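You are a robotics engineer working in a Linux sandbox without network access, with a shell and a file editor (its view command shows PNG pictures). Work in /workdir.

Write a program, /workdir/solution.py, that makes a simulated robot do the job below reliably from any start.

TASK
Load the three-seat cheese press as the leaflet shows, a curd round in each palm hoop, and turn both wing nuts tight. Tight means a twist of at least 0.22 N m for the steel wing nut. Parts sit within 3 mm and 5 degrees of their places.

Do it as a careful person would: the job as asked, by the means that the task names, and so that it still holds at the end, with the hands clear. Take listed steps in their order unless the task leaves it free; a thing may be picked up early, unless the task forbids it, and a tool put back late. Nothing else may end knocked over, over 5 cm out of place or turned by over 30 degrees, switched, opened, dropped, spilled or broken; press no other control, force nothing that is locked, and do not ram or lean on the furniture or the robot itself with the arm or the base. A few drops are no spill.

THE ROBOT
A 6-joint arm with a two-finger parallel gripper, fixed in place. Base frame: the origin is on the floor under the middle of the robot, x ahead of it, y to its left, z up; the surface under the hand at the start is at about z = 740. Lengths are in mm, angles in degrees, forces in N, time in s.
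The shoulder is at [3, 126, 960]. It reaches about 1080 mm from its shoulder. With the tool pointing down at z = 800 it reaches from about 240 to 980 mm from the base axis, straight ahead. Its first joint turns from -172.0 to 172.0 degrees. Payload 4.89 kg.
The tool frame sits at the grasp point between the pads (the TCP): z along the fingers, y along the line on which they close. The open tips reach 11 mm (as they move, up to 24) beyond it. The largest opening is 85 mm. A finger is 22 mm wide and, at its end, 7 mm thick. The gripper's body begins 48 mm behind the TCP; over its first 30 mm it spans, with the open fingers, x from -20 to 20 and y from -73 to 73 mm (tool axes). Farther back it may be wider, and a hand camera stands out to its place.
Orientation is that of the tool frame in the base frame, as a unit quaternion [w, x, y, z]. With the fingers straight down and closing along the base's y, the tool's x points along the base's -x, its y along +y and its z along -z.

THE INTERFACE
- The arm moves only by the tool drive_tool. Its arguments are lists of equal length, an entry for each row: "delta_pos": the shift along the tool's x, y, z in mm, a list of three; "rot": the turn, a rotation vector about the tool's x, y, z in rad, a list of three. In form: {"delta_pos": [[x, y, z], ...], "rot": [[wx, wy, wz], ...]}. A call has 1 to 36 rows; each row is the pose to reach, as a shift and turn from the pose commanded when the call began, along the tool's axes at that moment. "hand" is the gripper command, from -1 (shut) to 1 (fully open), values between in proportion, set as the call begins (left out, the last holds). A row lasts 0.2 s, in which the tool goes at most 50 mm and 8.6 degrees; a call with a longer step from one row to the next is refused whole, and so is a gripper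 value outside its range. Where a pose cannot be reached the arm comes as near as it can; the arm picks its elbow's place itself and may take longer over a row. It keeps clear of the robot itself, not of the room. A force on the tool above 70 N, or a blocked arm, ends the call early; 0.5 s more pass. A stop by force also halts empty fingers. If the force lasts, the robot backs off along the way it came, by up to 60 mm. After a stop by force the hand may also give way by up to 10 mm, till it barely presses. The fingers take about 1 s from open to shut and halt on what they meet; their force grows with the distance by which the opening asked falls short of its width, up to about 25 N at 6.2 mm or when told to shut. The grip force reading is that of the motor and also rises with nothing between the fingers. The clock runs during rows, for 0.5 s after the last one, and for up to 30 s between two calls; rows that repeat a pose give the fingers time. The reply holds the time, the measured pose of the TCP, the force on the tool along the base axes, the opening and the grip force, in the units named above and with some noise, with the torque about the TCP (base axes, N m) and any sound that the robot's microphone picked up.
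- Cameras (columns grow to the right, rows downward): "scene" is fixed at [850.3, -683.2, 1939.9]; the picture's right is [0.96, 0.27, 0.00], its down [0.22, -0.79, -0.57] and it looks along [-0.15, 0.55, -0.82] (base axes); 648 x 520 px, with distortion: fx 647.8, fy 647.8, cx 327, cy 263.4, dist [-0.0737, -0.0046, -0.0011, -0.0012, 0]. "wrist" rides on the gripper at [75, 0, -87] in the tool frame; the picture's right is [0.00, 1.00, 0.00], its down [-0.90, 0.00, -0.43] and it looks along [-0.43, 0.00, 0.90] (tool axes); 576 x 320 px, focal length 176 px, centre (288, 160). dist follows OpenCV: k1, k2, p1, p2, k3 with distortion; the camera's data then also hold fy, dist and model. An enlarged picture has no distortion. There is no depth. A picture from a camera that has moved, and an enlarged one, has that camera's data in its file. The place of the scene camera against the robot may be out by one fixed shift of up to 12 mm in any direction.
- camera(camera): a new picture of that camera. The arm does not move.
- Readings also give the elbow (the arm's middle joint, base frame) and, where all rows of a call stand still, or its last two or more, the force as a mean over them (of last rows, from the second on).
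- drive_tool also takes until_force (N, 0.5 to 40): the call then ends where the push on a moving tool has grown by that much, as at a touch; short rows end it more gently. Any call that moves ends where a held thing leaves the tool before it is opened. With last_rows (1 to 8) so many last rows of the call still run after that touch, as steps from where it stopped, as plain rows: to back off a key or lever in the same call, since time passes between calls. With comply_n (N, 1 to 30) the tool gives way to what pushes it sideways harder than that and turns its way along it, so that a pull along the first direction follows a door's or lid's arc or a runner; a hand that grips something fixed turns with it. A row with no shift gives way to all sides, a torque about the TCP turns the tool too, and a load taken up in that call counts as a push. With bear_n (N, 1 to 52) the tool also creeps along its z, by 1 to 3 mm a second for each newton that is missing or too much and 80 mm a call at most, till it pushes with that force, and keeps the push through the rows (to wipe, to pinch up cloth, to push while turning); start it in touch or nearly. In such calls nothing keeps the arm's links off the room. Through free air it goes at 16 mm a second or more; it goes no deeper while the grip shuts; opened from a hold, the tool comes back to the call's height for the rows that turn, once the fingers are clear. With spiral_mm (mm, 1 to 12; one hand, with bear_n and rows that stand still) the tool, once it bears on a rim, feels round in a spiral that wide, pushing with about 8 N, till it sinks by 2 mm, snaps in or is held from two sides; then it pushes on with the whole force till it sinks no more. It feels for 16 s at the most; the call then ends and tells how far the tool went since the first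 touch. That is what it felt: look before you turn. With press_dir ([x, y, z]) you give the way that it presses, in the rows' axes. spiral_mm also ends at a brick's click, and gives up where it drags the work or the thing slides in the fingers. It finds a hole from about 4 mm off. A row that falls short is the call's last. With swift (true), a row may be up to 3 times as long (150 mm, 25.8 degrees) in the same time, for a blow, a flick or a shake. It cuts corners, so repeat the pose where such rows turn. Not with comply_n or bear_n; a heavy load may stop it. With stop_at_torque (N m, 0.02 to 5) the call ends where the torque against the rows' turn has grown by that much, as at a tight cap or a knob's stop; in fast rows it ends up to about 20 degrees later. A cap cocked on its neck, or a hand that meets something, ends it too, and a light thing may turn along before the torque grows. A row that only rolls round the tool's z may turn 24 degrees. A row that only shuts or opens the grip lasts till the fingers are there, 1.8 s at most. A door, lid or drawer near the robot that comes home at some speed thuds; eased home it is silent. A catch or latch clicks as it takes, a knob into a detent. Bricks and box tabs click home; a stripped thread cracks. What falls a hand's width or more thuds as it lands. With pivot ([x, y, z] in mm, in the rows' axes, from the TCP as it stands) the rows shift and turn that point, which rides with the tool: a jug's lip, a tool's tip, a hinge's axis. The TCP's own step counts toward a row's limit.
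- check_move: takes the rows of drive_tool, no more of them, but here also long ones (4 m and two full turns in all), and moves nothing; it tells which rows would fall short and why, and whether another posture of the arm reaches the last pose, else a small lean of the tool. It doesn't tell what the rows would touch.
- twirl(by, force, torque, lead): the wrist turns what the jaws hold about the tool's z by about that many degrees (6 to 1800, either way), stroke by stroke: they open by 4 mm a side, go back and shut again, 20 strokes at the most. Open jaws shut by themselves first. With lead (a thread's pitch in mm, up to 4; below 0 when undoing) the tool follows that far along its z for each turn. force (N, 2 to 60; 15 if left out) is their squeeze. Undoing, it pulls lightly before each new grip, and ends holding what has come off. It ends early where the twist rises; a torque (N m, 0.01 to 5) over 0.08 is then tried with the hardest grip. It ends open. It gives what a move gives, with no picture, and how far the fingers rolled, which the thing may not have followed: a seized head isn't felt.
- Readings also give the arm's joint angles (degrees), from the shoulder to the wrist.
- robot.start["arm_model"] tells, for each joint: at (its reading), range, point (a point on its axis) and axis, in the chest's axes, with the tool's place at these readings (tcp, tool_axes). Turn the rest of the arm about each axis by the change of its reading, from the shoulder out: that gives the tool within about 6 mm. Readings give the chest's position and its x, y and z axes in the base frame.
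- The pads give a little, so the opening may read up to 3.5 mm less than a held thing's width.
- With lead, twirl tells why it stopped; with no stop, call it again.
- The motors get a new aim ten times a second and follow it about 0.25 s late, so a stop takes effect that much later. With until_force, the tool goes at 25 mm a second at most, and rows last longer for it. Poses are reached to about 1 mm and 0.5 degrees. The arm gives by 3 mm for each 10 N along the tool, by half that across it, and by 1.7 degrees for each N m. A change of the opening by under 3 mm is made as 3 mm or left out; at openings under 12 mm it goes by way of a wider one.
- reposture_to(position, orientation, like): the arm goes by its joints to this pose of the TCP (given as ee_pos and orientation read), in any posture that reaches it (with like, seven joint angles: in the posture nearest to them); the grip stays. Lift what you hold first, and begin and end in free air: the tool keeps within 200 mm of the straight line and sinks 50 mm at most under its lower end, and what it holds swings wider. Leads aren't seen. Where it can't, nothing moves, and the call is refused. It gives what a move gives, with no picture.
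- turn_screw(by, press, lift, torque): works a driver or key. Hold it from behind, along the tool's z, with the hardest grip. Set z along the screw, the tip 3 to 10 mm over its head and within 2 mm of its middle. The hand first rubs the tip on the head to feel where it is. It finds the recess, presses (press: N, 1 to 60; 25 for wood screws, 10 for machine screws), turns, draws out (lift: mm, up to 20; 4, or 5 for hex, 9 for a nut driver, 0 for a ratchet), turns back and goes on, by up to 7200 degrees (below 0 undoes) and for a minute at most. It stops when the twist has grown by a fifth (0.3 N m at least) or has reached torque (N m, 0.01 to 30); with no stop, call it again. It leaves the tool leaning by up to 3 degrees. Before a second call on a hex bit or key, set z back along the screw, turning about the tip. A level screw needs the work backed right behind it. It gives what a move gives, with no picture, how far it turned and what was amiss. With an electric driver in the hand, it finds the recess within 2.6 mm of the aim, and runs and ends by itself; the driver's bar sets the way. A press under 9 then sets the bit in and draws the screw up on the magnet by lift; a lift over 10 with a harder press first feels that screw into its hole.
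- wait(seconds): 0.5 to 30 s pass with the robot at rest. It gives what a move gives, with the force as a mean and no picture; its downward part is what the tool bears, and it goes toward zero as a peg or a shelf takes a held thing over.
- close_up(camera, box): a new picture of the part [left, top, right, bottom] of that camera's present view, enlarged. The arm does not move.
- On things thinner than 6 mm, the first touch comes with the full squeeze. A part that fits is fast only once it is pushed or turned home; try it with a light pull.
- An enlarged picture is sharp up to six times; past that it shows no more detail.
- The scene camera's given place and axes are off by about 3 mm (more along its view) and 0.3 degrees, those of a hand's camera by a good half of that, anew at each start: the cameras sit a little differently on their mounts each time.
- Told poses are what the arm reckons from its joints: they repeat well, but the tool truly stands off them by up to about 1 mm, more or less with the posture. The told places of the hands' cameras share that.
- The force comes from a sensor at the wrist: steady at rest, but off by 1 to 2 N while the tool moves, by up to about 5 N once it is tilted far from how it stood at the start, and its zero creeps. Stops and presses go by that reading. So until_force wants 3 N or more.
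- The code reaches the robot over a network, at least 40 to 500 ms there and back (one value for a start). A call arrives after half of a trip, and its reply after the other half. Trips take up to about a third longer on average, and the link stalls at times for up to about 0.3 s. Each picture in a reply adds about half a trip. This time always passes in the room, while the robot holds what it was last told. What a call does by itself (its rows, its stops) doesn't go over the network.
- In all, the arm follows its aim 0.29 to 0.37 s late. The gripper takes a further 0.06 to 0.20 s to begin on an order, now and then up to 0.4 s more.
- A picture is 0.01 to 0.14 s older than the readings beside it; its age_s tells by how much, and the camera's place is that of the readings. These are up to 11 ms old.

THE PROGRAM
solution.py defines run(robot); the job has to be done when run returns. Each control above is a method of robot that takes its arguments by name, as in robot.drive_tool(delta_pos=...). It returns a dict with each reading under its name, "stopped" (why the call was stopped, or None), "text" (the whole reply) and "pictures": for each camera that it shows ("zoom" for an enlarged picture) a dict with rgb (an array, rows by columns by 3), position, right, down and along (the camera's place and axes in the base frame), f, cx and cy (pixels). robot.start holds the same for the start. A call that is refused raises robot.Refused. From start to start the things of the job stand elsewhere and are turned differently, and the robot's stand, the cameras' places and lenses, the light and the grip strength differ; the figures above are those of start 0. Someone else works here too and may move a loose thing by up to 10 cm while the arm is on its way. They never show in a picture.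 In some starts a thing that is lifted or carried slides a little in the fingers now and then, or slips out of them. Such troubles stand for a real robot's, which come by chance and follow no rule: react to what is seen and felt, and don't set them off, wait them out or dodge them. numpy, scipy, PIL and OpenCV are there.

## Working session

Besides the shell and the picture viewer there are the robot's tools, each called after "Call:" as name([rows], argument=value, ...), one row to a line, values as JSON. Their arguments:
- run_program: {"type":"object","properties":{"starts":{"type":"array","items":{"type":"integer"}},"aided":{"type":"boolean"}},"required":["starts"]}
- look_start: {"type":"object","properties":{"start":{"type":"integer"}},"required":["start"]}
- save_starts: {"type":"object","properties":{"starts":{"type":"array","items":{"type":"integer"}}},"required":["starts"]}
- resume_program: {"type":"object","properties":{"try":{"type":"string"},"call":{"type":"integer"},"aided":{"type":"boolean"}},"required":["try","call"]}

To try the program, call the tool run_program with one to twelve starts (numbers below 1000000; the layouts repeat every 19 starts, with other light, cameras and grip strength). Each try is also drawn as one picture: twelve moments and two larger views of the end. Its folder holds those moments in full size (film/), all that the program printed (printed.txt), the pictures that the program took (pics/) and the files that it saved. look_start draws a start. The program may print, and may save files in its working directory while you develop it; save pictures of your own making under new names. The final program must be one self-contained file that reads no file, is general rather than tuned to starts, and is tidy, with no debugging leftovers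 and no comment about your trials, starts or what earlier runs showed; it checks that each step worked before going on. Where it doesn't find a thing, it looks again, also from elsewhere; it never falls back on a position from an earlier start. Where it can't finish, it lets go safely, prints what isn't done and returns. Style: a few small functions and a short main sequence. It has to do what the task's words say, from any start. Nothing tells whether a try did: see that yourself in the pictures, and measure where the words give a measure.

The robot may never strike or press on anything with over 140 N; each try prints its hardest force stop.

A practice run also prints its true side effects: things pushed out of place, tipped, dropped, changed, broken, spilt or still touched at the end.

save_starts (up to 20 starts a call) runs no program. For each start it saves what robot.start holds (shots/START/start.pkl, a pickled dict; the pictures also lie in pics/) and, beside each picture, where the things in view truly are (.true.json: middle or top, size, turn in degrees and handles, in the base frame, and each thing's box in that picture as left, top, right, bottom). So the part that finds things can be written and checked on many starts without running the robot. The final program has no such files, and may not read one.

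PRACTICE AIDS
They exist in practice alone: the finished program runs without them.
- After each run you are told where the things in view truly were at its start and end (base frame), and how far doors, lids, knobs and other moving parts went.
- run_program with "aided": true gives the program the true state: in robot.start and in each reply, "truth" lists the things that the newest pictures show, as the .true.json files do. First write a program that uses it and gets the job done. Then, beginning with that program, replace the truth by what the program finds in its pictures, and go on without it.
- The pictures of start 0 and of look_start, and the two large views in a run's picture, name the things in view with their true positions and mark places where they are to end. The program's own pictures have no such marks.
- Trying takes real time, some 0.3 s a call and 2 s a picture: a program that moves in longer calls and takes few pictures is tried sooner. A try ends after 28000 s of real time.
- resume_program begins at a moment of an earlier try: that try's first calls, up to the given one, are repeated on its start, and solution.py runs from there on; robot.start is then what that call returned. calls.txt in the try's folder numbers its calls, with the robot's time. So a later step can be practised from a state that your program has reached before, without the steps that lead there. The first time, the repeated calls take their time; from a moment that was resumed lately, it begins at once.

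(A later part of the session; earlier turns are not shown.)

```bash
cd /workdir && cat src/c_plan.py src/f_eye.py src/f_sight.py
```

```text
# ---------------------------------------------------------------- the parts

def ring(radius, z, x=0.0):
    angles = np.arange(40) * np.pi / 20
    return np.column_stack([x + radius * np.cos(angles), radius * np.sin(angles), np.full(40, z)])


def box(xs, ys, zs):
    return np.stack(np.meshgrid(xs, ys, zs), -1).reshape(-1, 3).astype(float)


def drum(radius, low, high, bevel):
    return np.vstack([ring(radius - bevel, low), ring(radius, low + bevel),
                      ring(radius, high - bevel), ring(radius - bevel, high)])


def plank(x, y, high, bevel):
    return np.vstack([box((bevel - x, x - bevel), (bevel - y, y - bevel), (0, high)),
                      box((-x, x), (-y, y), (bevel, high - bevel))])


WING = np.array([(x, y, z) for x, z in ((10.4, 1.4), (22, 13), (23, 20.7), (19, 25), (13, 23), (6.6, 13))
                 for y in (-2.1, 2.1)])
PETALS = [moved(spin('z', turn), [(2, 0, 21), (11.6, -3.2, 21), (23, 0, 21), (11.6, 3.2, 21)]) for turn in range(0, 360, 60)]
SOLIDS = {
    'bed': [plank(152, 55, 28, 1)],
    'seat': [ring(32.5, 28)],
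    'stud': [drum(4, 107, STUD_TOP, 0.5)],
    'beam': [plank(150, 16, 20, 0.4)],
    'board': [plank(105, 40, 10, 0.5)],
    'follower': [drum(25.5, 0, 14, 1), drum(12.5, 13, 36, 1)],
    'hoop': [drum(29.6, 0, 43.6, 1.5)],
    'curd': [drum(25, 0, 29.8, 3.6)],
    'face': [ring(21.9, 30)],
    'collar': [drum(12.9, 0, 11.5, 1.1)],
    'nut': [np.vstack([ring(10, 0), ring(7.5, 13)]), WING, WING * (-1, 1, 1)],
}
MARKS = {
    'bed': [moved(shift(seat), petal) for seat in SEATS for petal in PETALS],
    'seat': PETALS,
    'hoop': [ring(27.5, 43.2)],
    'beam': [ring(5.5, 19, stud) for stud in STUDS],
    'follower': [ring(12.2, 35.6)],
    'collar': [ring(5.9, 11.8), ring(12.6, 11)],
    'nut': [ring(4.1, 13), ring(7.5, 13)],
}

# count; half sizes and rounding of the footprint; height; colour against the table; tilts in which it can rest
Kind = namedtuple('Kind', 'count half round height tint tilts')
KINDS = {
    'bed': Kind(1, (152, 55), 0, 28, (0.40, -0.35), (0,)),
    'seat': Kind(0, (0, 0), 32.5, 28, (0.40, -0.35), (0,)),
    'stud': Kind(0, (0, 0), 4, STUD_TOP, (0.13, -0.10), (0,)),
    'beam': Kind(1, (150, 16), 0, 20, (0.43, -0.19), (0,)),
    'board': Kind(1, (105, 40), 0, 10, (0.14, -0.13), (0,)),
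    'follower': Kind(3, (0, 0), 25.5, 36, (0.33, -0.37), (0, 20, 90, 120, 180)),
    'hoop': Kind(3, (0, 0), 29.5, 44, (0.23, -0.35), (0, 20, 90)),
    'curd': Kind(3, (0, 0), 25, 30, (0.16, -0.18), (0, 20, 90)),
    'face': Kind(0, (0, 0), 22, 30, (0.16, -0.18), (0,)),
    'collar': Kind(2, (0, 0), 13, 12, (0.32, -0.53), (0, 25, 90)),
    'nut': Kind(2, (13, 0), 10, 25, (0.13, -0.10), (103, 0)),
}


def rests(name, tilts, levels=(0,), yaws=None):
    """The poses in which a part can rest at these levels, with its middle over the origin."""
    poses = []
    for tilt in tilts:
        pose = spin('x', tilt) @ shift(z=-KINDS[name].height / 2)
        pose = raised(pose, TABLE - moved(pose, np.vstack(SOLIDS[name]))[:, 2].min())
        turns = range(0, 360, 45 if tilt < 45 else 15) if tilt % 180 else range(0, 180, 10) if KINDS[name].half[0] else (0,)
        poses += [raised(spin('z', yaw) @ pose, level) for level in levels for yaw in (turns if yaws is None else yaws)]
    return poses


@dataclass(eq=False)
class Part:
    """A thing and its pose: origin in the middle of its base, z along its axis."""
    name: str
    pose: np.ndarray
    loaded: bool = False

    @property
    def kind(self):
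        return KINDS[self.name]

    @property
    def lying(self):
        return tilt_of(self.pose) > 45

    @property
    def middle(self):
        return self.pose @ shift(z=self.kind.height / 2)

    @property
    def points(self):
        return moved(self.pose, np.vstack(SOLIDS[self.name]))

    @property
    def shell(self):
        """Points that leave no wide gaps round the part's lower edge."""
        x, y = self.kind.half
        return moved(self.pose, box(np.linspace(-x, x, 21), (-y, y), (0,))) if y else self.points[::3]

    def overlaps(self, other):
        return self.name == other.name and np.linalg.norm((self.middle - other.middle)[:3, 3]) < 20

    def gap(self, points):
        """Distance of points from the upright prism that holds the part."""
        middle = self.middle
        local = moved(inverse(shift(*middle[:3, 3]) @ spin('z', heading(middle[:, 0]))), points)
        beside = np.linalg.norm(np.maximum(np.abs(local[..., :2]) - self.kind.half, 0), axis=-1) - self.kind.round
        gap = np.maximum(beside, points[..., 2] - self.points[:, 2].max())
        if self.name == 'bed':
            stud = np.hypot(np.abs(local[..., 0]) - STUDS[1], local[..., 1]) - 10
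            gap = np.minimum(gap, np.maximum(stud, points[..., 2] - TABLE - STUD_TOP))
        return gap


def hand_points(opening):
    """Points on the outside of the fingers, and of the hand behind them, in the tool frame."""
    end, pad = tip(opening), opening / 2
    fingers = [(x, side * (pad + y), end - back) for x in (-11, 0, 11) for side in (-1, 1)
               for y, back in ((0, 0), (7, 0), (9, 18), (22, 37))]
    body = [(x, y, z) for x, z in ((-20, -48), (20, -48), (-25, -80), (25, -80)) for y in np.linspace(-1, 1, 9) * (63 + opening / 8)]
    body += [(x, y, z) for x in (-67, -45, 60, 80, 97) for y in (-20, 0, 20) for z in (-82, -120)]
    body += [(r * np.cos(a), r * np.sin(a), z) for r, z in ((42, -95), (45, -160), (62, -215), (62, -290))
             for a in np.arange(12) * np.pi / 6]
    return np.array(fingers), np.array(body)

# ---------------------------------------------------------------- looking

def table_points(picture, joints=()):
    """Points of the blue table top that a picture shows, leaving out the robot's blue joint caps."""
    camera, centre = camera_pose(picture), (picture['cx'], picture['cy'])
    light = np.log(cv2.blur(picture['rgb'].astype(np.float32), (5, 5)) + 10)
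    blue = light[..., 2] - light[..., 0]
    mask = np.uint8(blue > max(0.4 * np.percentile(blue, 90), 0.1))
    for joint in joints:
        joint = moved(inverse(camera), joint)
        scale = picture['f'] / max(joint[2], 200)
        cv2.circle(mask, np.int32(centre + scale * joint[:2]), int(200 * scale), 0, -1)
    labels, _ = ndimage.label(cv2.morphologyEx(mask, cv2.MORPH_OPEN, np.ones((7, 7))))
    pixels = np.argwhere(labels == np.bincount(labels[labels > 0], minlength=2)[1:].argmax() + 1)[:, ::-1]
    rays = np.column_stack([(pixels - centre) / picture['f'], np.ones(len(pixels))]) @ camera[:3, :3].T
    return np.float32(camera[:2, 3] + rays[:, :2] * (TABLE - camera[2, 3]) / np.minimum(rays[:, 2:], -0.2))


class Eye:
    """The wrist camera, and the places from which it overlooks the table."""

    def __init__(self, arm):
        start = arm.robot.start
        self.arm, self.lens = arm, start['pictures']['wrist']
        self.mount, self.error, self.ground = inverse(arm.pose) @ camera_pose(self.lens), np.eye(4), None
        joints = np.add(start['chest position'], start['arm_model']['point'])
        self.table = cv2.convexHull(np.vstack([table_points(start['pictures']['scene'], joints), table_points(self.lens)]))

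    def inside(self, pose):
        """How far a pose is inside the table's outline."""
        return cv2.pointPolygonTest(self.table, pose[:2, 3].tolist(), True)

    def picture(self, window):
        reply = self.arm.robot.close_up(camera='wrist', box=[int(round(edge)) for edge in window])
        keep(self, reply)  #dbg
        return reply['pictures']['zoom']

    def zoom(self, points, margin):
        """A view of the points with a margin round them."""
        local = moved(inverse(self.arm.pose @ self.mount @ self.error), points)
        scale = self.lens['f'] / np.maximum(local[:, 2:], 20)
        pixels, size = local[:, :2] * scale + (self.lens['cx'], self.lens['cy']), np.array(self.lens['rgb'].shape[1::-1])
        low = np.clip((pixels - margin * scale).min(0), 0, size * 5 / 6)
        high = np.clip((pixels + margin * scale).max(0), low + size / 12, size)
        return View(self.picture([*low, *high]), self)

    def stations(self):
        """High poses well inside the table's outline, and so clear of the walls, by their bearing."""
        for swing in range(-140, 141, 2):
            for out in (570, 510, 630, 450, 690):
                spot = shift(*self.arm.hub[:2], TABLE + 410) @ spin('z', swing) @ shift(out)
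                pose = spot @ attitude(-90, -8) @ shift(-40)
                if self.inside(spot) > 115 and self.arm.reaches(pose):
                    yield swing, pose
                    break

    def sweep(self, spacing=20):
        """Views of the whole table; each may show more of it, and so open up further stations."""
        views, now = {}, self.arm.bearing(self.arm.pose)
        while True:
            gaps = [(min((abs(swing - done) for done in views), default=spacing), swing, pose) for swing, pose in self.stations()]
            options = [(abs(gap - spacing) / 4 + abs(swing - now) / 10, swing, pose) for gap, swing, pose in gaps if gap > spacing / 2]
            if not options:
                break
            _, now, pose = min(options)
            self.arm.follow(self.arm.route(pose, pose[2, 3], 700), pose, opening=85)
            TAG[0] = 'survey'  #dbg
            picture = self.picture([140, 0, 500, 185])
            self.table = cv2.convexHull(np.vstack([self.table[:, 0], table_points(picture)]))
            views[now] = View(picture, self)
        if not views:
            raise Trouble('the table is not to be seen')
        return list(views.values())

    def align(self, bed):
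        """Takes the camera's mounting error, and the bed's pose, from views all round the bed."""
        views = []
        for turn in (-150, -60, 30, 120):
            pose = at_height(shift(*bed.pose[:2, 3]), CRUISE) @ attitude(self.arm.bearing(bed.pose) + turn) @ shift(-20)
            self.arm.follow(self.arm.route(pose, CRUISE if views else self.arm.pose[2, 3], 900 if views else 600), pose)
            TAG[0] = 'calib'  #dbg
            views.append(self.zoom(bed.points, 15))
        bed.pose = calibrate(self, views, bed.pose)


class Bench:
    """Finds the parts, keeps track of them, and moves the hand between them."""

    def __init__(self, arm):
        self.arm, self.eye, self.parts, self.doubts = arm, Eye(arm), [], []

    def named(self, name):
        return [part for part in self.parts if part.name == name]

    def beside(self, part):
        return [other for other in self.parts if other is not part]

    @property
    def bed(self):
        return self.named('bed')[0]

    def survey(self):
        """Finds the parts and the tall things round them; with parts missing, looks again from other places."""
        views = []
        for spacing in (20, 13, 9):
            views += self.eye.sweep(spacing)
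            if not self.named('bed') and self.find(Chart(views), 'bed', 1):
                self.eye.align(self.bed)
            self.chart = Chart(views)
            for name, kind in KINDS.items():
                if self.named('bed') and len(self.named(name)) < kind.count:
                    self.find(self.chart, name, kind.count - len(self.named(name)), usual=spacing == 20)
            missing = [name for name, kind in KINDS.items() if len(self.named(name)) < kind.count and name != 'board']
            if not missing:
                self.chart.mark_bounds(self.parts)
                return
        raise Trouble('not to be found: ' + ', '.join(missing))

    def find(self, chart, name, count, usual=True, least=0.33):
        """Adds up to so many further parts of a kind; tells whether there was one."""
        tilts = KINDS[name].tilts[:1 if usual else None]
        tries = [(spot, rests(name, tilts, yaws=yaw + np.arange(-3, 4, 1.5) if KINDS[name].half[1] else None), 14)
                 for spot, yaw in chart.peaks(name, self.parts)]
        supports = [part for part in self.parts if part.kind.half[1] and not KINDS[name].half[1]]
        for support in self.named('board') * (name == 'curd') if usual else supports:
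            tiles = box(*(np.arange(-200, 201, 50),) * 2, (0,)) + support.middle[:3, 3]
            poses = rests(name, tilts, (support.points[:, 2].max() - TABLE,)) + rests(name, (20,))
            tries += [(spot, poses, 25) for spot in tiles[support.gap(tiles) < 35] if chart.facing(spot)]
        coarse = []
        for spot, poses, reach in tries:
            results = match(chart.facing(spot), name, [shift(*spot[:2]) @ pose for pose in poses], reach)
            coarse += [(score, pose, spot) for score, pose in ranked(name, results, self.parts)[:1]]
        fine = [recognise(chart.facing(spot), name, [pose], 2, self.parts)
                for _, pose, spot in sorted(coarse, key=lambda result: -result[0])[:count + 4]]
        fine = [(score * 0.75 ** sum(Part(name, pose).overlaps(doubt) for doubt in self.doubts), pose) for score, pose in fine]
        known = len(self.parts)
        for score, pose in ranked(name, fine):
            part = Part(name, pose)
            if score > least and len(self.parts) < known + count and not any(map(part.overlaps, self.named(name))):
                say('  found', name, round(score, 2), np.round(pose[:3, 3], 1), round(tilt_of(pose)))  #dbg
                self.parts.append(part)
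        return len(self.parts) > known

    def search(self, part):
        """Looks for a part that is not where it was: round that place first, then all over the table."""
        say('  search', part.name, np.round(part.pose[:3, 3]))  #dbg
        views = []
        for turn in (-45, 45):
            self.hover(part.middle, self.arm.bearing(part.pose) + turn, TABLE + 270, 85)
            TAG[0] = 'search ' + part.name  #dbg
            views.append(self.eye.zoom(part.points, 150))
        self.parts.remove(part)
        if not (self.find(Chart(views), part.name, 1, False, 0.45) or
                any(self.find(Chart(self.eye.sweep(spacing)), part.name, 1, False) for spacing in (18, 11))):
            raise Trouble(f'a {part.name} is lost')
        self.doubts.append(part)

    def look(self, part, reach):
        """Refines a loose part's pose from where the hand is; tells whether it is there."""
        TAG[0] = 'far ' + part.name  #dbg
        view, middle, others = self.eye.zoom(part.points, reach + 10), part.middle, self.beside(part)
        levels = [0] + [other.points[:, 2].max() - TABLE for other in others
                        if other.kind.half[1] and other.gap(at_height(middle, TABLE)[:3, 3]) < reach]
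        yaws = heading(middle[:, 0]) + np.arange(-6, 7, 2) if part.kind.half[1] else None
        poses = [shift(*middle[:2, 3]) @ pose for pose in rests(part.name, part.kind.tilts, levels, yaws)]
        score, pose = recognise([view], part.name, poses + [part.pose], reach, others)
        say('  look', part.name, round(score, 2), np.round(pose[:3, 3], 1), 'tilt', round(tilt_of(pose)), 'moved', round(apart(pose, part.pose), 1), truth_error(Part(part.name, pose)))  #dbg
        there = score > 0.4 and not any(Part(part.name, pose).overlaps(other) for other in others if other.name == part.name)
        if there:
            part.pose = pose
        return there

    def shows(self, part):
        """Tells whether a part is seen where it is thought to be."""
        TAG[0] = 'under ' + part.name  #dbg
        score, _ = match([self.eye.zoom(part.points, 12)], part.name, [part.pose], 2.4, 1.2)[0]
        say('  shows', part.name, round(score, 2))  #dbg
        return score > 0.38

    def look_at_bed(self, reach):
        """Refines the bed's pose from high up, and moves what is loaded along with it; tells whether it is there."""
        bed, loaded = self.bed, [part for part in self.parts if part.loaded]
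        TAG[0] = 'over bed'  #dbg
        view, pose = self.eye.zoom(bed.points, reach + 12), bed.pose
        for part in ([] if reach else loaded) + ([Part(self.arm.held[0].name, self.arm.pose @ self.arm.held[1])] if self.arm.held else []):
            view.hide(part.points)
        if reach:
            _, pose = ranked('bed', match([view], 'bed', [pose @ spin('z', turn) for turn in np.arange(-30, 31, 1.5)], reach, 3))[0]
        pose = fit([view], 'bed', pose, (4, 4, 0, 0, 0, 2), (7, 5, 3), marks=False)
        score, pose = match([view], 'bed', [fit([view], 'bed', pose, (2, 2, 0, 0, 0, 1), (2, 1.2))], 0)[0]
        say('  bed', round(score, 2), np.round((inverse(bed.pose) @ pose)[:2, 3], 1), round(heading((inverse(bed.pose) @ pose)[:, 0]), 2), truth_error(Part('bed', pose)))  #dbg
        if score > 0.42:
            change = pose @ inverse(bed.pose)
            for part in loaded + [bed]:
                part.pose = change @ part.pose
        return score > 0.42

    def find_bed(self):
        """Goes high over the bed and takes its pose afresh."""
        self.arm.rise()
        for turn in (90, 0):
            across = heading(self.bed.pose[:, 0]) + turn
            across += 180 * (np.cos(np.radians(across - self.arm.bearing(self.bed.pose))) < 0)
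            self.hover(self.bed.pose, across, TABLE + 280)
            if self.look_at_bed(0) or self.look_at_bed(120):
                return
        raise Trouble('the bed is not to be seen')

    def look_in_hand(self):
        """Corrects the held part's place in the fingers, where they leave enough of it in view."""
        part, hold = self.arm.held
        if part.kind.half[0]:
            return
        TAG[0] = 'held ' + part.name  #dbg
        view = self.eye.zoom(Part(part.name, self.arm.pose @ hold).points, 10)
        poses = [fit([view], part.name, self.arm.pose @ shift(z=slid) @ hold, (2, 0.5, 3, 0.5, 1.5, 0), axes=self.arm.pose) for slid in (0, 5)]
        score, pose = max(match([view], part.name, poses, 0, 1.2), key=lambda result: result[0])
        slid = (inverse(self.arm.pose) @ Part(part.name, pose).middle - Part(part.name, hold).middle)[:3, 3]
        say('  held', part.name, round(score, 2), np.round(slid, 1), round(tilt_of(pose), 1), truth_error(Part(part.name, pose)))  #dbg
        if score < 0.3:
            raise Mishap(f'the {part.name} is not in the fingers as it was')
        self.arm.held = part, shift(slid[0], 0, slid[2]) @ hold

    def seated(self, name, pose):
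        """The pose of a part that is seen to sit at its place, or None. Of a curd, only the top face shows."""
        TAG[0] = 'done ' + name  #dbg
        view, name = self.eye.zoom(Part(name, pose).points, 12), name.replace('curd', 'face')
        turns = range(0, 180, 6) if name == 'nut' else (0,)
        _, seen = ranked(name, match([view], name, [pose @ spin('z', turn) for turn in turns], 2.4, 1.2))[0]
        score, seen = match([view], name, [fit([view], name, seen, (2, 2, 0, 0, 0, 10 * (name == 'nut')), (2, 1.2))], 0, 1.2)[0]
        free = fit([view], name, seen, (2, 2, 3, 3, 3, 3))  #dbg
        say('  seated', name, round(score, 2), np.round((seen - pose)[:2, 3], 1), round(heading((inverse(pose) @ seen)[:, 0]), 1), 'free', np.round((free - pose)[:3, 3], 1), round(tilt_of(free), 1), truth_error(Part(name, seen)))  #dbg
        return seen if score > 0.38 and apart(seen, pose) < 4.5 else None

    def room(self, poses, opening, target=None, hold=None):
        """For each pose, the least distance from the hand, and the target if held, to anything else."""
        fingers, body = hand_points(opening)
        load = [] if hold is None else [Part(target.name, hold).shell]
        points = np.array([moved(pose, np.vstack([body, fingers, *load])) for pose in poses])
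        links = np.array([self.arm.links(pose) for pose in poses])
        gaps = [part.gap(points[:, :len(body)] if part is target else points) for part in self.parts]
        gaps += [self.chart.gap(points), (points - self.arm.STAND).max(2), points[:, :len(body), 2] - TABLE + 5]
        gaps += [part.gap(links) for part in self.parts] + [np.maximum(self.chart.gap(links), links[..., 2] - TABLE - 190)]
        return np.min([gap.min(1) for gap in gaps], 0)

    def plan(self, pose, opening=0, height=CRUISE):
        """The cost and the route with the most room; a load is carried no higher than it has to be."""
        arm, (part, hold) = self.arm, self.arm.held or (None, None)
        heights = [height]
        if part and height <= CRUISE:
            hang = max(end[2, 3] - Part(part.name, end @ hold).points[:, 2].min() for end in (arm.pose, pose))
            heights = [TABLE + hang + over for over in (30, 58, 100, 155)]
        options = []
        for level, height in enumerate(heights):
            for detour, reach in enumerate((900, 680, 560, 450)):
                route = arm.route(pose, height, reach)
                lack = np.maximum(14 - self.room(route[::2], max(arm.opening, opening), part, hold), 0)
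                options.append((lack @ lack + 1e4 * (not all(map(arm.reaches, route[::4]))) + 8 * level + detour, route))
                if not lack.any():
                    break
        return min(options, key=lambda option: option[0])

    def travel(self, pose, opening=0, height=CRUISE):
        cost, route = self.plan(pose, opening, height)
        say('  travel cost', round(cost), 'height', round(route[0][2, 3] - TABLE))  #dbg
        self.arm.follow(route, pose, 34 if self.arm.held else 42, opening)

    def hover(self, pose, yaw, height=CRUISE, opening=0):
        """Brings the hand over a pose, drawn back as far as its reach and the tall things demand."""
        outward = self.arm.bearing(pose)
        options = [shift(*pose[:2, 3], height) @ spin('z', outward) @ shift(-back) @ attitude(turn)
                   for back in (0, 40, -40, 80, -80, 120, -120, 160) for turn in (yaw - outward, 0)]
        merits = np.minimum(self.room(options, opening or self.arm.opening), 15) + 1e3 * np.array([*map(self.arm.reaches, options)])
        self.travel(options[np.argmax(merits)], opening, height)
```

```bash
cd /workdir && cat src/g_job.py src/t_log.py
```

```text
# ---------------------------------------------------------------- handling

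# width in the fingers; heights of the tips and of their lowest corner; width and place along the axis when lying
Grip = namedtuple('Grip', 'width tips floor across spot')
GRIPS = {
    'hoop': Grip(59, 22, 2, 59, 32),
    'curd': Grip(50, 18, 13, 50, 25),
    'follower': Grip(26, 18, 16, 51, 17),
    'beam': Grip(32, 4, 2, 20, 10),
    'collar': Grip(26, 2.5, 1.5, 26, 17),
    'nut': Grip(4.5, 15, 15, 46, 19.5),
}
# the part and its pose, as it is to be held; the tool's pose; the angle between their axes
Grasp = namedtuple('Grasp', 'part base pose width slant')


def grasps(part):
    """The ways to take a part."""
    grip, tilt = GRIPS[part.name], tilt_of(part.pose)
    bases = [part.pose if tilt > 5 else shift(*part.pose[:3, 3]) @ spin('z', heading(part.pose[:, 0]))]
    if part.lying and part.name in ('hoop', 'curd', 'collar'):
        bases.append(part.pose @ shift(z=part.kind.height) @ spin('x', 180))
    for base in bases:
        frame, (width, tips, floor) = base, grip[:3]
        if part.lying:
            spot = moved(base, (0, 0, grip.spot))
            frame = shift(*spot[:2], max(spot[2] - 13, part.points[:, 2].min() + 1.5)) @ spin('z', heading(base[:, 2]))
            width, tips, floor = grip.across, 0, 0
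        elif not part.kind.half[0]:
            frame = base @ spin('z', heading(base[2]))
        for yaw in (0, 180) if part.kind.half[0] or 5 < tilt < 175 else range(0, 360, 15):
            for lean in (0, 10, -10, 20, -20, 32, -32, 45, -45):
                edge = 11 * lean / 45
                lift = max(tips, floor + (11 - abs(edge)) * abs(np.sin(np.radians(lean))))
                pose = frame @ shift(z=lift) @ attitude(yaw, lean) @ shift(-edge, 0, -tip(width))
                yield Grasp(part, base, pose, width, tilt_of(inverse(base) @ pose @ DOWN))


class Hand:
    """Picks parts up, stands them upright and puts them down."""

    def __init__(self, bench):
        self.bench, self.arm, self.strength, self.tried = bench, bench.arm, 30.0, []

    def choose(self, parts):
        """The grasp with the most room and the least slant, and the opening to come with."""
        arm, options = self.arm, []
        for part in parts:
            ways = [way for way in grasps(part) if arm.works_at(way.pose)]
            costs = [(7 + way.slant / 20 + max(way.slant - 45, 0) / 4) * (way.slant > 3) + abs(arm.posture(way.pose)[5]) / 120 +
                     np.linalg.norm(turn_between(arm.pose, way.pose)) / 4 + apart(way.pose, arm.pose) / 300 +
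                     sum(3 for pose in self.tried if np.abs((pose - way.pose)[:3] * (20, 20, 20, 1)).max() < 5) for way in ways]
            for play in (16, 8) if ways else ():
                rooms = self.bench.room([way.pose for way in ways], ways[0].width + play, part)
                options += [(min(room, play / 2 + 2) + 3 * min(room, 0) - cost, room, way, way.width + play)
                            for room, cost, way in zip(rooms, costs, ways)]
        if not options:
            raise Trouble(f'a {parts[0].name} is out of reach')
        merit, room, way, opening = max(options, key=lambda option: option[0])
        say('  grasp', way.part.name, np.round(way.pose[:3, 3]), 'merit', round(merit, 1), 'room', round(room), 'slant', round(way.slant), 'roll', round(arm.posture(way.pose)[5]), 'opening', opening)  #dbg
        return way, opening

    def sight(self, name):
        """Goes over a loose part and looks at it, searching for it if it has gone. Returns the part."""
        for _ in range(6):
            way, opening = self.choose([part for part in self.bench.named(name) if not part.loaded])
            was = way.part.middle
            self.bench.hover(was, heading(way.pose[:, 1]) - 90, opening=opening)
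            if not self.bench.look(way.part, 24):
                self.bench.search(way.part)
            elif apart(was, way.part.middle) < 15:
                return way.part
        raise Trouble(f'a {name} is not to be found')

    def skim(self, way, opening):
        """Feels for the table, and sets the fingertips so that they just clear it as they close."""
        growth = (tip(opening) - tip(way.width)) * way.pose[2, 2]
        self.arm.lower(raised(way.pose, -growth - 7), way.pose[2, 3] - np.arange(0, 11, 3))
        say('  skim touched', round(self.arm.pose[2, 3] - way.pose[2, 3] + growth, 1))  #dbg
        self.arm.go(at_height(way.pose, self.arm.pose[2, 3] + growth + 0.3))

    def take(self, way, opening):
        """Comes down round a part, feeling for anything in the way, and grips it."""
        arm, part = self.arm, way.part
        top = part.points[:, 2].max() - moved(way.pose, hand_points(opening)[0])[:, 2].min() + way.pose[2, 3]
        self.bench.travel(at_height(way.pose, max(top + 14, way.pose[2, 3] + 45)), opening, max(arm.pose[2, 3], top + 14))
        self.tried.append(way.pose)
        if arm.lower(way.pose, [top, way.pose[2, 3]]) and arm.pose[2, 3] > way.pose[2, 3] + 2:
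            raise Mishap(f'the fingers met something beside a {part.name}')
        if part.name == 'nut' and part.lying:
            self.skim(way, opening)
        if part.name == 'curd':
            for squeeze in (45, 58):
                arm.grip(54)
                arm.grip(48.7 - squeeze / self.strength)
                if arm.reply['grip_force'] > 2:
                    break
        else:
            arm.grip(0)
            self.strength = arm.reply['grip_force']
        if abs(arm.opening - way.width) > 4 or arm.reply['grip_force'] < 0.7:
            raise Mishap(f'the fingers missed a {part.name}')
        hold = inverse(arm.pose) @ way.base
        hold[1, 3] = 0
        arm.held = part, hold if way.slant > 3 else shift(*hold[:3, 3]) @ DOWN

    def fetch(self, name):
        """Ends with a part of this kind square in the fingers."""
        for _ in range(4):
            way, opening = self.choose([self.sight(name)])
            self.take(way, opening)
            if way.slant <= 3:
                return
            self.set_aside()
        raise Mishap(f'a {name} does not stand upright')

    def release(self):
        self.arm.let_go()
        self.arm.grip(min(self.arm.opening + 16, 85))

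    def resting(self):
        """The tool's pose that lays the held part over the origin: upright, or at the least tilt that it keeps."""
        part, hold = self.arm.held
        lean = np.degrees(np.arctan2(-hold[0, 2], -hold[2, 2]))
        if abs(lean) > 80:
            lean -= np.sign(lean) * min((tilt for tilt in part.kind.tilts if tilt >= abs(lean) - 45), default=0)
        pose = attitude(0, np.clip(lean, -45, 45))
        held, fingers = Part(part.name, pose @ hold), moved(pose, hand_points(self.arm.opening)[0])
        return shift(*-held.middle[:2, 3], -min(held.points[:, 2].min(), fingers[:, 2].min() - 1)) @ pose

    def set_aside(self):
        """Puts the held part down in the open, where it is easy to take again."""
        arm, bench, (part, hold), rest = self.arm, self.bench, self.arm.held, self.resting()
        again = min(grasps(Part(part.name, rest @ hold)), key=lambda way: way.slant).pose
        spots = box(*(np.arange(-360, 361, 30),) * 2, (0,)) + at_height(arm.pose @ hold, TABLE)[:3, 3]
        clear = np.min([other.gap(spots) for other in bench.beside(part)] + [bench.chart.read(bench.chart.bare, spots) - 45], 0)
        merits = np.minimum(clear, 65) - np.linalg.norm(spots - arm.pose[:3, 3], axis=1) / 15
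        options = []
        for k in np.argsort(-merits):
            frames = [shift(*spots[k]) @ spin('z', yaw) for yaw in range(0, 360, 30)]
            frames = [frame for frame in frames if arm.works_at(frame @ rest, 15) and arm.works_at(frame @ again, 25)]
            if frames:
                rooms = np.minimum(*(bench.room([frame @ pose for frame in frames], arm.opening + 16, part) for pose in (rest, again)))
                options += [(merits[k] + 5 * min(room, 15) - np.linalg.norm(turn_between(arm.pose, frame @ rest)) * 4, frame @ rest)
                            for frame, room in zip(frames, rooms)]
            if len(options) > 150:
                break
        if not options:
            raise Trouble(f'there is no free place for a {part.name}')
        merit, pose = max(options, key=lambda option: option[0])
        say('  aside', np.round((pose @ hold)[:3, 3]), 'tilt', round(tilt_of(pose @ hold)), 'merit', round(merit))  #dbg
        bench.travel(raised(pose, 20))
        arm.lower(raised(pose, -4), [pose[2, 3]])
        self.release()
        arm.rise()

    def recover(self):
        """Ends with the hand empty and raised."""
        for _ in range(3):
            try:
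                if self.arm.held:
                    self.set_aside()
                else:
                    self.release()
                    self.arm.rise()
                return
            except Mishap as mishap:
                say('  again', mishap)  #dbg
        raise Trouble('the hand does not come free')


# ---------------------------------------------------------------- the job

# place along the bed; heights of a part's base where it enters, where it is let go and where it ends; what is under it
Slot = namedtuple('Slot', 'name along rim release rest under')
SLOTS = [*(Slot('hoop', seat, 28, 21, 21, 'seat') for seat in SEATS),
         *(Slot('curd', seat, 65, 49, 21, 'hoop') for seat in SEATS),
         *(Slot('follower', seat, 65, 51, 51, 'hoop') for seat in SEATS),
         Slot('beam', 0, STUD_TOP, 87, 87, 'follower'),
         *(Slot('collar', stud, STUD_TOP, 107, 107, 'stud') for stud in STUDS),
         *(Slot('nut', stud, STUD_TOP, 126.4, 125.5, 'collar') for stud in STUDS)]
PITCH, SEATED, WOUND = 1.25, 119.5, 170.0    # the thread's pitch; a tight nut's height; the wrist's range
SNUG, TIGHT = 0.12, 0.45                     # N m
CENTRED = 2.5                                # how far off a part may sit where no stud guides it


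class Press:
    """Loads the press and tightens it."""

    def __init__(self, bench):
        self.bench, self.arm, self.hand, self.filled = bench, bench.arm, Hand(bench), {}

    def place(self, slot, height):
        return self.bench.bed.pose @ shift(slot.along, 0, height)

    def goal(self, slot, turn):
        return self.place(slot, slot.release) @ spin('z', turn) @ inverse(self.arm.held[1])

    def go_beside(self, slot):
        """Carries the held part to the side of the bed, next to its slot. Returns the turn it has there."""
        arm, bench, (part, hold) = self.arm, self.bench, self.arm.held
        turns, options = (0, 180), []
        if slot.name == 'nut':
            turns = [WOUND - 22 - arm.posture(self.goal(slot, 0))[5]]
        for turn in turns:
            goal = self.goal(slot, turn)
            for side in (-100, 100):
                gate = shift(*bench.bed.pose[:2, 1] * side, max(slot.rim + 12, 58) - slot.release) @ goal
                if arm.reaches(goal) and arm.reaches(gate):
                    lack = max(10 - min(bench.room([goal], arm.opening + 16, part)[0], bench.room([gate], arm.opening, part, hold)[0]), 0)
                    cost, route = bench.plan(gate)
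                    options.append((cost + 3 * lack ** 2 + len(route) / 4, turn, gate))
        if not options:
            raise Trouble('the bed is out of reach')
        _, turn, gate = min(options, key=lambda option: option[0])
        bench.travel(gate)
        return turn

    def approach(self, slot):
        """Brings the held part next to its slot and looks at both. Returns the turn it is to have."""
        turn = self.go_beside(slot)
        height = next((other.rest for other in SLOTS if other.name == slot.under), 0)
        if not self.bench.shows(Part(slot.under, self.place(slot, height))):
            self.bench.find_bed()
            turn = self.go_beside(slot)
        self.bench.look_in_hand()
        return turn

    def insert(self, slot, turn):
        """Lowers the held part into its slot, feeling for the way in if it stops short."""
        arm, limit = self.arm, max((slot.rim - slot.release) / 3, 2.3)
        for _ in range(3):
            goal = self.goal(slot, turn)
            over = raised(goal, max(slot.rim + 12, 58) - slot.release)
            arm.drive(arm.line(arm.pose, over, 25) + [over])
            arm.lower(raised(goal, -3 * (slot.name != 'curd')), [goal[2, 3], goal[2, 3] + slot.rim - slot.release])
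            if arm.pose[2, 3] - goal[2, 3] > limit and slot.name != 'curd':
                arm.drive([arm.pose] * 3, bear_n=6, spiral_mm=4)
            say('  placed', slot.name, 'high', round(arm.pose[2, 3] - goal[2, 3], 1))  #dbg
            if arm.pose[2, 3] - goal[2, 3] < limit + 5 * (slot.name == 'nut'):
                return
            arm.rise()
            self.bench.look_at_bed(0)
            self.bench.look_in_hand()
        raise Mishap(f'a {slot.name} does not go into its place')

    def put(self, slot):
        """Fetches a part and brings it into its slot; a nut is given its first turn."""
        self.hand.fetch(slot.name)
        self.insert(slot, self.approach(slot))
        if slot.name == 'nut':
            self.arm.roll(self.arm.posture(self.arm.pose)[5] + WOUND, 15, bear_n=3, stop_at_torque=SNUG)

    def centre(self, slot, part):
        """Shifts a part to the middle of its seat; a curd is pushed there with the wall of its hoop."""
        arm, seat = self.arm, self.place(slot, slot.rest)
        handle = min(self.bench.named(slot.name.replace('curd', 'hoop')), key=lambda other: apart(other.pose, seat))
        self.hand.take(*self.hand.choose([handle]))
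        arm.let_go()
        home = shift(*(seat - handle.pose)[:2, 3]) @ arm.pose
        arm.drive([shift(*(seat - part.pose)[:2, 3] * 1.4 / apart(seat, part.pose), 0.7) @ home] * 4 + [home] * 2)
        handle.pose = seat

    def occupant(self, slot):
        """The part that is newly seen to sit in a slot, or None."""
        bench = self.bench
        for part in bench.named(slot.name):
            if not part.loaded and apart(part.pose, self.place(slot, 0)) < 30:
                local = inverse(bench.bed.pose) @ part.pose
                if not bench.look_at_bed(0):
                    bench.find_bed()
                    bench.hover(self.place(slot, 0), heading(bench.bed.pose[:, 0]))
                seen = bench.seated(slot.name, self.place(slot, slot.rest))
                part.pose = bench.bed.pose @ local if seen is None else seen
                if seen is not None:
                    return part
        return None

    def load(self, slot):
        """Fills a slot, starting afresh after a mishap."""
        part = None
        for _ in range(10):
            try:
                if part:
                    self.centre(slot, part)
                else:
                    self.put(slot)
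                self.hand.release()
                self.arm.rise()
            except Mishap as mishap:
                print('Trying again:', mishap)
                say('  MISHAP', mishap)  #dbg
                self.hand.recover()
            part = self.occupant(slot)
            if part and (slot.rim == STUD_TOP or apart(part.pose, self.place(slot, 0)) < CENTRED):
                part.loaded, self.filled[slot] = True, part
                return
        raise Trouble(f'a {slot.name} is not in its place')

    def seize(self, nut):
        """Takes a nut on its stud by the boss, with the wings between the fingers and the wrist wound back."""
        arm, bench, reach = self.arm, self.bench, shift(z=4 + tip(17)) @ DOWN
        over = raised(nut.pose @ reach, 40)
        bench.travel(over @ spin('z', arm.posture(over)[5] - np.clip(arm.posture(arm.pose)[5], -WOUND, WOUND)), 34, over[2, 3])
        seen = bench.seated('nut', nut.pose)
        if seen is None:
            raise Mishap('a nut is not seen on its stud')
        nut.pose, aligned = seen, arm.posture(seen @ reach)[5]
        roll = min(WOUND, WOUND + 22 - (WOUND + 22 - aligned) % 180)
        arm.roll(arm.posture(arm.pose)[5] - roll)
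        pose = seen @ reach @ spin('z', aligned - roll)
        if arm.lower(pose, [pose[2, 3] + 21, pose[2, 3]]) and arm.pose[2, 3] > pose[2, 3] + 2:
            raise Mishap('the fingers met the top of a nut')
        arm.grip(0)
        if abs(arm.opening - 17) > 4:
            raise Mishap('the fingers missed a nut')

    def run_down(self, height):
        """Turns the hand as far as the wrist goes, slowly near the seat; tells whether the nut came snug."""
        near = height < SEATED + 1.5
        return self.arm.roll(self.arm.posture(self.arm.pose)[5] + WOUND, 5 if near else 15, stop_at_torque=SNUG) and near

    def twist(self, _):
        """Turns the hand in small steps, reading the twist at rest; tells whether the nut came tight."""
        arm, zero = self.arm, self.arm.reply['wrist_torque'][2]
        while arm.posture(arm.pose)[5] > 3 - WOUND:
            arm.drive([arm.pose @ spin('z', 2.5)] * 2)
            if arm.reply['wrist_torque'][2] - zero > TIGHT:
                say('  twists', zero, arm.reply['wrist_torque'][2])  #dbg
                return True
        return False

    def stroke(self, slot, turn):
        """Takes a nut, turns it and lets it go. Returns what the turn tells, or False after a mishap."""
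        arm, nut = self.arm, self.filled[slot]
        try:
            self.seize(nut)
            start = arm.posture(arm.pose)[5]
            done = turn(nut.pose[2, 3] - TABLE)
            turned = start - arm.posture(arm.pose)[5]
            nut.pose = at_height(nut.pose, max(nut.pose[2, 3] - PITCH * turned / 360, TABLE + SEATED))
            say('  stroke turned', round(turned), 'done', done, 'height', round(nut.pose[2, 3] - TABLE, 1))  #dbg
            self.hand.release()
            arm.go(raised(arm.pose, 40))
            return done
        except Mishap as mishap:
            print('Trying again:', mishap)
            say('  MISHAP', mishap)  #dbg
            self.hand.recover()
            self.bench.find_bed()
            self.bench.hover(nut.pose, heading(self.bench.bed.pose[:, 0]))
            if self.bench.seated('nut', nut.pose) is None:
                self.filled.pop(slot).loaded = False
                self.load(slot)
            return False

    def tighten(self, slots):
        """Runs the nuts down by turns, so that the beam stays level, then tightens them, the later one first."""
        snug = []
        for _ in range(30):
            slot = max((slot for slot in slots if slot not in snug), key=lambda slot: self.filled[slot].pose[2, 3])
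            if self.stroke(slot, self.run_down):
                snug.insert(0, slot)
            if len(snug) == len(slots):
                break
        else:
            raise Trouble('a nut does not run down its stud')
        for slot in snug:
            if not any(self.stroke(slot, self.twist) for _ in range(5)):
                raise Trouble('a nut does not come tight')


def run(robot):
    np.set_printoptions(suppress=True)  #dbg
    bench = Bench(Arm(robot))
    press = Press(bench)
    try:
        bench.survey()
        for slot in SLOTS:
            press.load(slot)
        press.tighten(SLOTS[-2:])
        bench.arm.rise()
        print('The press is loaded and both nuts are tight.')
    except (Trouble, Mishap) as trouble:
        print(f'Stopped: {trouble}. Not done:', *(f'{slot.name},' for slot in SLOTS if slot not in press.filled), 'tightening')
        with suppress(Trouble):
            press.hand.recover()
    finally:  #dbg
        dump()  #dbg

import pickle, builtins
TRACE=open('trace.txt','w')
def say(*a):
    builtins.print(*a,file=TRACE,flush=True)
LOG = []
TAG=['survey']
def trace(tag, arm, goal, options):
    r=arm.reply
    extra={k:v for k,v in r.items() if k not in ('stopped','text','time_s','ee_pos','orientation','wrist_force','wrist_torque','grip_width','grip_force','joint angles','elbow','chest position','chest axes','truth','pictures','mean force','arm_model') and not k.startswith(('joints allow','stopped in'))}
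    e=(arm.pose-goal)[:3,3]
    say(f"    t={r['time_s']} p={r['ee_pos']} e={np.round(e,1).tolist()} F={r['wrist_force']} T={r['wrist_torque']} w={r['grip_width']} gf={r['grip_force']} q6={r['joint angles'][6]} {options or ''} {(r['stopped'] or '')[:70]} {str(extra or '')[:150]}")
def keep(eye, reply):
    pic=reply['pictures']['zoom']
    p={k:v for k,v in pic.items() if k!='rgb'}; p['png']=cv2.imencode('.png',pic['rgb'][:,:,::-1])[1]
    LOG.append(dict(tag=TAG[0],pic=p,pose=eye.arm.pose.copy(),opening=eye.arm.opening,truth=reply.get('truth'),time=eye.arm.reply['time_s'],table=eye.table,error=eye.error))
    say('    pic',len(LOG)-1,TAG[0])
def dump():
    pickle.dump(LOG,open('log.pkl','wb'))
def truth_error(part):
    T=[t for t in (LOG[-1]['truth'] or []) if part.name.replace('face','curd') in t['name']] if LOG else []
    if not T: return ''
    m=part.middle[:3,3].copy()
    if part.name=='bed': m[2]=805
    t=min(T,key=lambda t:np.linalg.norm(t['centre']-m))
    return f"ERR {np.round(m-t['centre'],1)} ttilt {t['tilt']} dyaw {round((heading(part.pose[:,0])-t['yaw']+90)%180-90) if part.kind.half[0] else ''}"
```

```bash
cd /workdir && ls runs/030_start22; cat tr.sh; cat runs/030_start22/printed.txt | tail -20; grep -n "short" runs/030_start22/trace.txt | head -20
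```

```text
calls.txt
film
film.png
log.pkl
pics
printed.txt
solution.py
trace.txt
#!/bin/bash
# usage: tr.sh run [from-pattern]  -> condensed trace
grep -v "^    " runs/$1/trace.txt | grep -v "travel\|found" | sed -n "/${2:-.}/,\$p" | sed -e 's/ttilt/tt/; s/  */ /g; s/\[ /[/g' | cut -c1-125
Trying again: a part has slipped
Trying again: the fingers missed a hoop
Trying again: the arm fell short
Trying again: the arm fell short
Trying again: the arm fell short
Trying again: the arm fell short
Trying again: the arm fell short
Trying again: the arm fell short
Trying again: the arm fell short
Trying again: the arm fell short
Trying again: the arm fell short
Stopped: a hoop is not in its place. Not done: hoop, curd, curd, curd, follower, follower, follower, beam, collar, collar, nut, nut, tightening
134:    t=178.5 p=[932.4, -101.3, 999.0] e=[38.9, -4.0, -11.0] F=[-0.2, 1.3, 0.0] T=[-0.18, -0.01, 0.0] w=84.7 gf=0.1 q6=-15.1 {'hand': 1.0}  {'out of reach, approached as far as the arm can': 'row 2 (row 2: joint 3 at its end (1 is at the shoulder); short by 10.0 mm and 0.0 degrees)'}
135:  MISHAP the arm fell short
145:    t=184.7 p=[931.4, -101.7, 1000.4] e=[37.9, -4.4, -9.6] F=[0.6, 0.9, 0.1] T=[-0.11, 0.11, -0.02] w=84.7 gf=0.1 q6=-15.6 {'hand': 1.0}  {'out of reach, approached as far as the arm can': 'row 2 (row 2: joint 3 at its end (1 is at the shoulder); short by 10.0 mm and 0.0 degrees)'}
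146:  MISHAP the arm fell short
156:    t=190.8 p=[932.5, -101.4, 999.1] e=[39.0, -4.1, -10.9] F=[0.7, 0.5, -0.2] T=[-0.06, 0.12, -0.02] w=84.7 gf=0.0 q6=-15.2 {'hand': 1.0}  {'out of reach, approached as far as the arm can': 'row 2 (row 2: joint 3 at its end (1 is at the shoulder); short by 12.0 mm and 0.0 degrees)'}
157:  MISHAP the arm fell short
167:    t=197.0 p=[932.6, -101.6, 1000.4] e=[39.1, -4.3, -9.6] F=[0.5, 0.5, -0.8] T=[-0.06, 0.08, 0.01] w=84.7 gf=0.0 q6=-15.7 {'hand': 1.0}  {'out of reach, approached as far as the arm can': 'row 2 (row 2: joint 3 at its end (1 is at the shoulder); short by 10.0 mm and 0.0 degrees)'}
168:  MISHAP the arm fell short
178:    t=203.1 p=[932.5, -102.0, 1000.7] e=[39.0, -4.7, -9.3] F=[0.3, 0.7, -0.1] T=[-0.11, 0.06, -0.01] w=84.7 gf=0.0 q6=-15.2 {'hand': 1.0}  {'out of reach, approached as far as the arm can': 'row 2 (row 2: joint 3 at its end (1 is at the shoulder); short by 10.0 mm and 0.0 degrees)'}
179:  MISHAP the arm fell short
189:    t=209.1 p=[932.3, -101.4, 1000.0] e=[38.8, -4.1, -10.0] F=[0.4, 0.2, 0.1] T=[-0.03, 0.07, -0.01] w=84.7 gf=0.1 q6=-15.7 {'hand': 1.0}  {'out of reach, approached as far as the arm can': 'row 2 (row 2: joint 3 at its end (1 is at the shoulder); short by 10.0 mm and 0.0 degrees)'}
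190:  MISHAP the arm fell short
200:    t=215.2 p=[932.2, -102.1, 1001.2] e=[38.7, -4.8, -8.8] F=[0.2, 0.5, -0.2] T=[-0.09, 0.04, 0.0] w=84.7 gf=0.1 q6=-15.2 {'hand': 1.0}  {'out of reach, approached as far as the arm can': 'row 2 (row 2: joint 3 at its end (1 is at the shoulder); short by 10.0 mm and 0.0 degrees)'}
201:  MISHAP the arm fell short
211:    t=221.3 p=[932.4, -101.9, 999.3] e=[38.9, -4.6, -10.7] F=[0.1, 0.4, -0.2] T=[-0.07, 0.02, 0.01] w=84.7 gf=0.1 q6=-15.2 {'hand': 1.0}  {'out of reach, approached as far as the arm can': 'row 2 (row 2: joint 3 at its end (1 is at the shoulder); short by 11.0 mm and 0.0 degrees)'}
212:  MISHAP the arm fell short
222:    t=227.5 p=[932.9, -101.5, 999.2] e=[39.4, -4.2, -10.8] F=[0.5, 0.7, 0.0] T=[-0.11, 0.08, -0.01] w=84.7 gf=0.0 q6=-15.6 {'hand': 1.0}  {'out of reach, approached as far as the arm can': 'row 2 (row 2: joint 3 at its end (1 is at the shoulder); short by 11.0 mm and 0.0 degrees)'}
223:  MISHAP the arm fell short
```

```bash
cd /workdir && sed -n 88,150p runs/030_start22/trace.txt | cut -c1-260
```

```text
  seated hoop 0.69 [0.6 0.1] -0.0 free [ 0.4  0.2 -1.6] 1.9 ERR [-0.1  0.3  0. ] ttilt 0 dyaw 
  grasp hoop [924.  -6. 782.] merit 8.9 room 46 slant 0 roll -6 opening 75
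  travel cost 0 height 205
    t=129.5 p=[923.9, -5.2, 944.5] e=[-0.5, 0.4, -0.5] F=[0.7, 0.6, -0.3] T=[-0.09, 0.12, 0.0] w=74.9 gf=0.1 q6=5.7 {'hand': 0.7647058823529411}  
    pic 18 far hoop
  look hoop 0.69 [925.5  -6.3 740. ] tilt 0 moved 1.3 ERR [ 0.5 -0.3  0. ] ttilt 0 dyaw 
  grasp hoop [925.  -6. 782.] merit 9.9 room 46 slant 0 roll -6 opening 75
  travel cost 0 height 204
    t=132.5 p=[925.1, -6.5, 826.3] e=[-0.4, -0.2, -0.3] F=[0.4, 0.6, 0.0] T=[-0.08, 0.06, 0.0] w=74.9 gf=0.1 q6=5.5 {'hand': 0.7647058823529411}  
    t=137.1 p=[925.5, -6.9, 781.9] e=[0.0, -0.6, 0.3] F=[0.1, 0.7, 0.7] T=[-0.11, 0.0, -0.01] w=74.9 gf=0.1 q6=6.0 {'until_force': 4.0}  
    t=138.9 p=[925.5, -6.9, 782.2] e=[0.0, 0.0, 0.0] F=[0.1, 0.6, 0.8] T=[-0.09, -0.01, 0.0] w=58.9 gf=33.6 q6=6.0   
  travel cost 8 height 100
    t=145.0 p=[667.5, 252.3, 839.8] e=[-0.1, -0.1, -0.4] F=[0.1, 0.1, -0.1] T=[0.01, 0.01, 0.0] w=58.9 gf=33.0 q6=55.7   
    pic 19 under seat
  shows seat 0.61
    pic 20 held hoop
  held hoop 0.71 [ 0.5 -0.1  0.1] 1.1 ERR [-0.  -0.2 -0.5] ttilt 1 dyaw 
    t=147.4 p=[596.8, 180.3, 840.6] e=[-0.4, -1.1, 0.3] F=[0.2, 0.5, 0.2] T=[-0.05, 0.03, -0.01] w=58.9 gf=33.4 q6=49.9   
    t=151.8 p=[597.3, 182.1, 803.3] e=[0.1, 0.7, 3.0] F=[0.9, 0.5, 1.3] T=[-0.07, 0.19, 0.01] w=58.9 gf=33.3 q6=50.1 {'until_force': 4.0} stopped in row 18: the force on the tool changed by as much as was ask 
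  placed hoop high 0.0
    t=153.4 p=[597.3, 182.1, 803.3] e=[0.0, 0.0, 0.0] F=[1.3, 0.6, 0.6] T=[-0.07, 0.21, 0.01] w=75.6 gf=0.0 q6=50.1 74.9  
    t=155.0 p=[597.3, 181.9, 945.3] e=[0.0, -0.2, 0.3] F=[0.0, 0.3, -0.5] T=[-0.03, 0.0, -0.02] w=75.6 gf=0.0 q6=50.1   
    pic 21 over bed
  bed 0.83 [ 0.3 -0.4] 0.01 ERR [-0.2  0.3  0. ] ttilt 0 dyaw 0
    pic 22 done hoop
  seated hoop 0.68 [-0.2  0.1] -0.0 free [-0.3  0.1 -1.7] 1.7 ERR [-0.4  0.3  0. ] ttilt 0 dyaw 
  grasp hoop [1011. -110.  782.] merit 0.2 room 37 slant 20 roll 0 opening 75
  travel cost 0 height 205
    t=160.1 p=[933.9, -100.6, 944.5] e=[0.4, 0.9, -0.5] F=[0.2, 0.6, 0.3] T=[-0.07, 0.05, 0.0] w=75.6 gf=0.0 q6=-0.2 {'hand': 0.7647058823529411}  
    pic 23 far hoop
  look hoop 0.75 [1012.7 -111.2  740. ] tilt 0 moved 0.6 ERR [-0.3 -0.2  0. ] ttilt 0 dyaw 
  grasp hoop [1011. -111.  782.] merit 1.7 room 37 slant 20 roll 0 opening 75
  travel cost 0 height 204
    t=163.2 p=[1011.1, -110.5, 827.9] e=[0.5, 0.1, 0.8] F=[-0.2, 0.1, 0.8] T=[0.02, 0.0, 0.02] w=75.6 gf=0.1 q6=0.1 {'hand': 0.7647058823529411}  
    t=167.8 p=[1010.8, -110.2, 781.7] e=[0.2, 0.4, -0.4] F=[0.1, 0.0, 0.5] T=[0.01, 0.06, 0.03] w=75.6 gf=0.1 q6=0.2 {'until_force': 4.0}  
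    t=170.1 p=[1010.8, -110.2, 781.8] e=[0.0, 0.0, 0.0] F=[0.1, 0.2, 0.4] T=[-0.01, 0.05, 0.01] w=0.0 gf=25.6 q6=0.2   
  MISHAP the fingers missed a hoop
    t=171.7 p=[1010.8, -110.2, 781.8] e=[0.0, 0.0, 0.0] F=[0.1, 0.3, 0.5] T=[-0.03, 0.05, 0.02] w=16.0 gf=0.1 q6=0.2 16.0  
    t=173.5 p=[1010.8, -109.8, 944.9] e=[0.0, 0.4, -0.1] F=[-0.1, 0.2, -0.2] T=[-0.01, -0.01, -0.01] w=16.0 gf=0.0 q6=0.2   
  grasp hoop [1011. -111.  782.] merit 1.8 room 37 slant 20 roll 15 opening 75
  travel cost 0 height 205
    t=176.8 p=[933.1, -101.6, 945.7] e=[-0.1, 0.3, 0.7] F=[0.3, 0.4, 0.0] T=[-0.06, 0.07, 0.0] w=74.9 gf=0.1 q6=-15.1 {'hand': 0.7647058823529411}  
    pic 24 far hoop
  look hoop 0.05 [ 974.4 -118.8  769.6] tilt 90 moved 39.0 ERR [-85.   32.7   7.6] ttilt 0 dyaw 
  search hoop [1013. -111.  740.]
  travel cost 10000 height 270
    t=178.5 p=[932.4, -101.3, 999.0] e=[38.9, -4.0, -11.0] F=[-0.2, 1.3, 0.0] T=[-0.18, -0.01, 0.0] w=84.7 gf=0.1 q6=-15.1 {'hand': 1.0}  {'out of reach, approached as far as the arm can': 'row 2 (row 2: joint 3 at its end (1 is at the shoulder); short by 10.0
  MISHAP the arm fell short
    t=179.7 p=[932.2, -101.5, 1000.1] e=[0.0, 0.0, 0.0] F=[-0.6, 0.9, 0.1] T=[-0.13, -0.07, -0.01] w=84.7 gf=0.0 q6=-15.1 85  
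    t=180.7 p=[932.2, -101.5, 1000.1] e=[0.0, 0.0, 0.0] F=[-0.5, 0.8, 0.0] T=[-0.11, -0.05, 0.0] w=84.7 gf=0.1 q6=-15.1   
  grasp hoop [1011. -111.  782.] merit 1.5 room 37 slant 20 roll 15 opening 75
  travel cost 0 height 205
    t=182.8 p=[933.1, -102.2, 944.5] e=[-0.1, -0.3, -0.5] F=[0.4, 0.2, -0.1] T=[-0.02, 0.08, -0.01] w=74.9 gf=0.0 q6=-15.6 {'hand': 0.7647058823529411}  
    pic 25 far hoop
  look hoop 0.04 [1046.7 -101.7  769.6] tilt 90 moved 35.4 ERR [-43.8  81.    7.6] ttilt 0 dyaw 
  search hoop [1013. -111.  740.]
  travel cost 10000 height 270
    t=184.7 p=[931.4, -101.7, 1000.4] e=[37.9, -4.4, -9.6] F=[0.6, 0.9, 0.1] T=[-0.11, 0.11, -0.02] w=84.7 gf=0.1 q6=-15.6 {'hand': 1.0}  {'out of reach, approached as far as the arm can': 'row 2 (row 2: joint 3 at its end (1 is at the shoulder); short by 10.0
  MISHAP the arm fell short
    t=185.9 p=[931.4, -101.9, 1000.2] e=[0.0, 0.0, 0.0] F=[0.7, 0.5, -0.3] T=[-0.06, 0.12, -0.01] w=84.7 gf=0.0 q6=-15.6 85  
    t=186.9 p=[931.4, -101.9, 1000.2] e=[0.0, 0.0, 0.0] F=[0.6, 1.0, -0.3] T=[-0.12, 0.11, -0.01] w=84.7 gf=0.0 q6=-15.6   
  grasp hoop [1011. -111.  782.] merit 1.5 room 37 slant 20 roll 15 opening 75
  travel cost 0 height 205
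```

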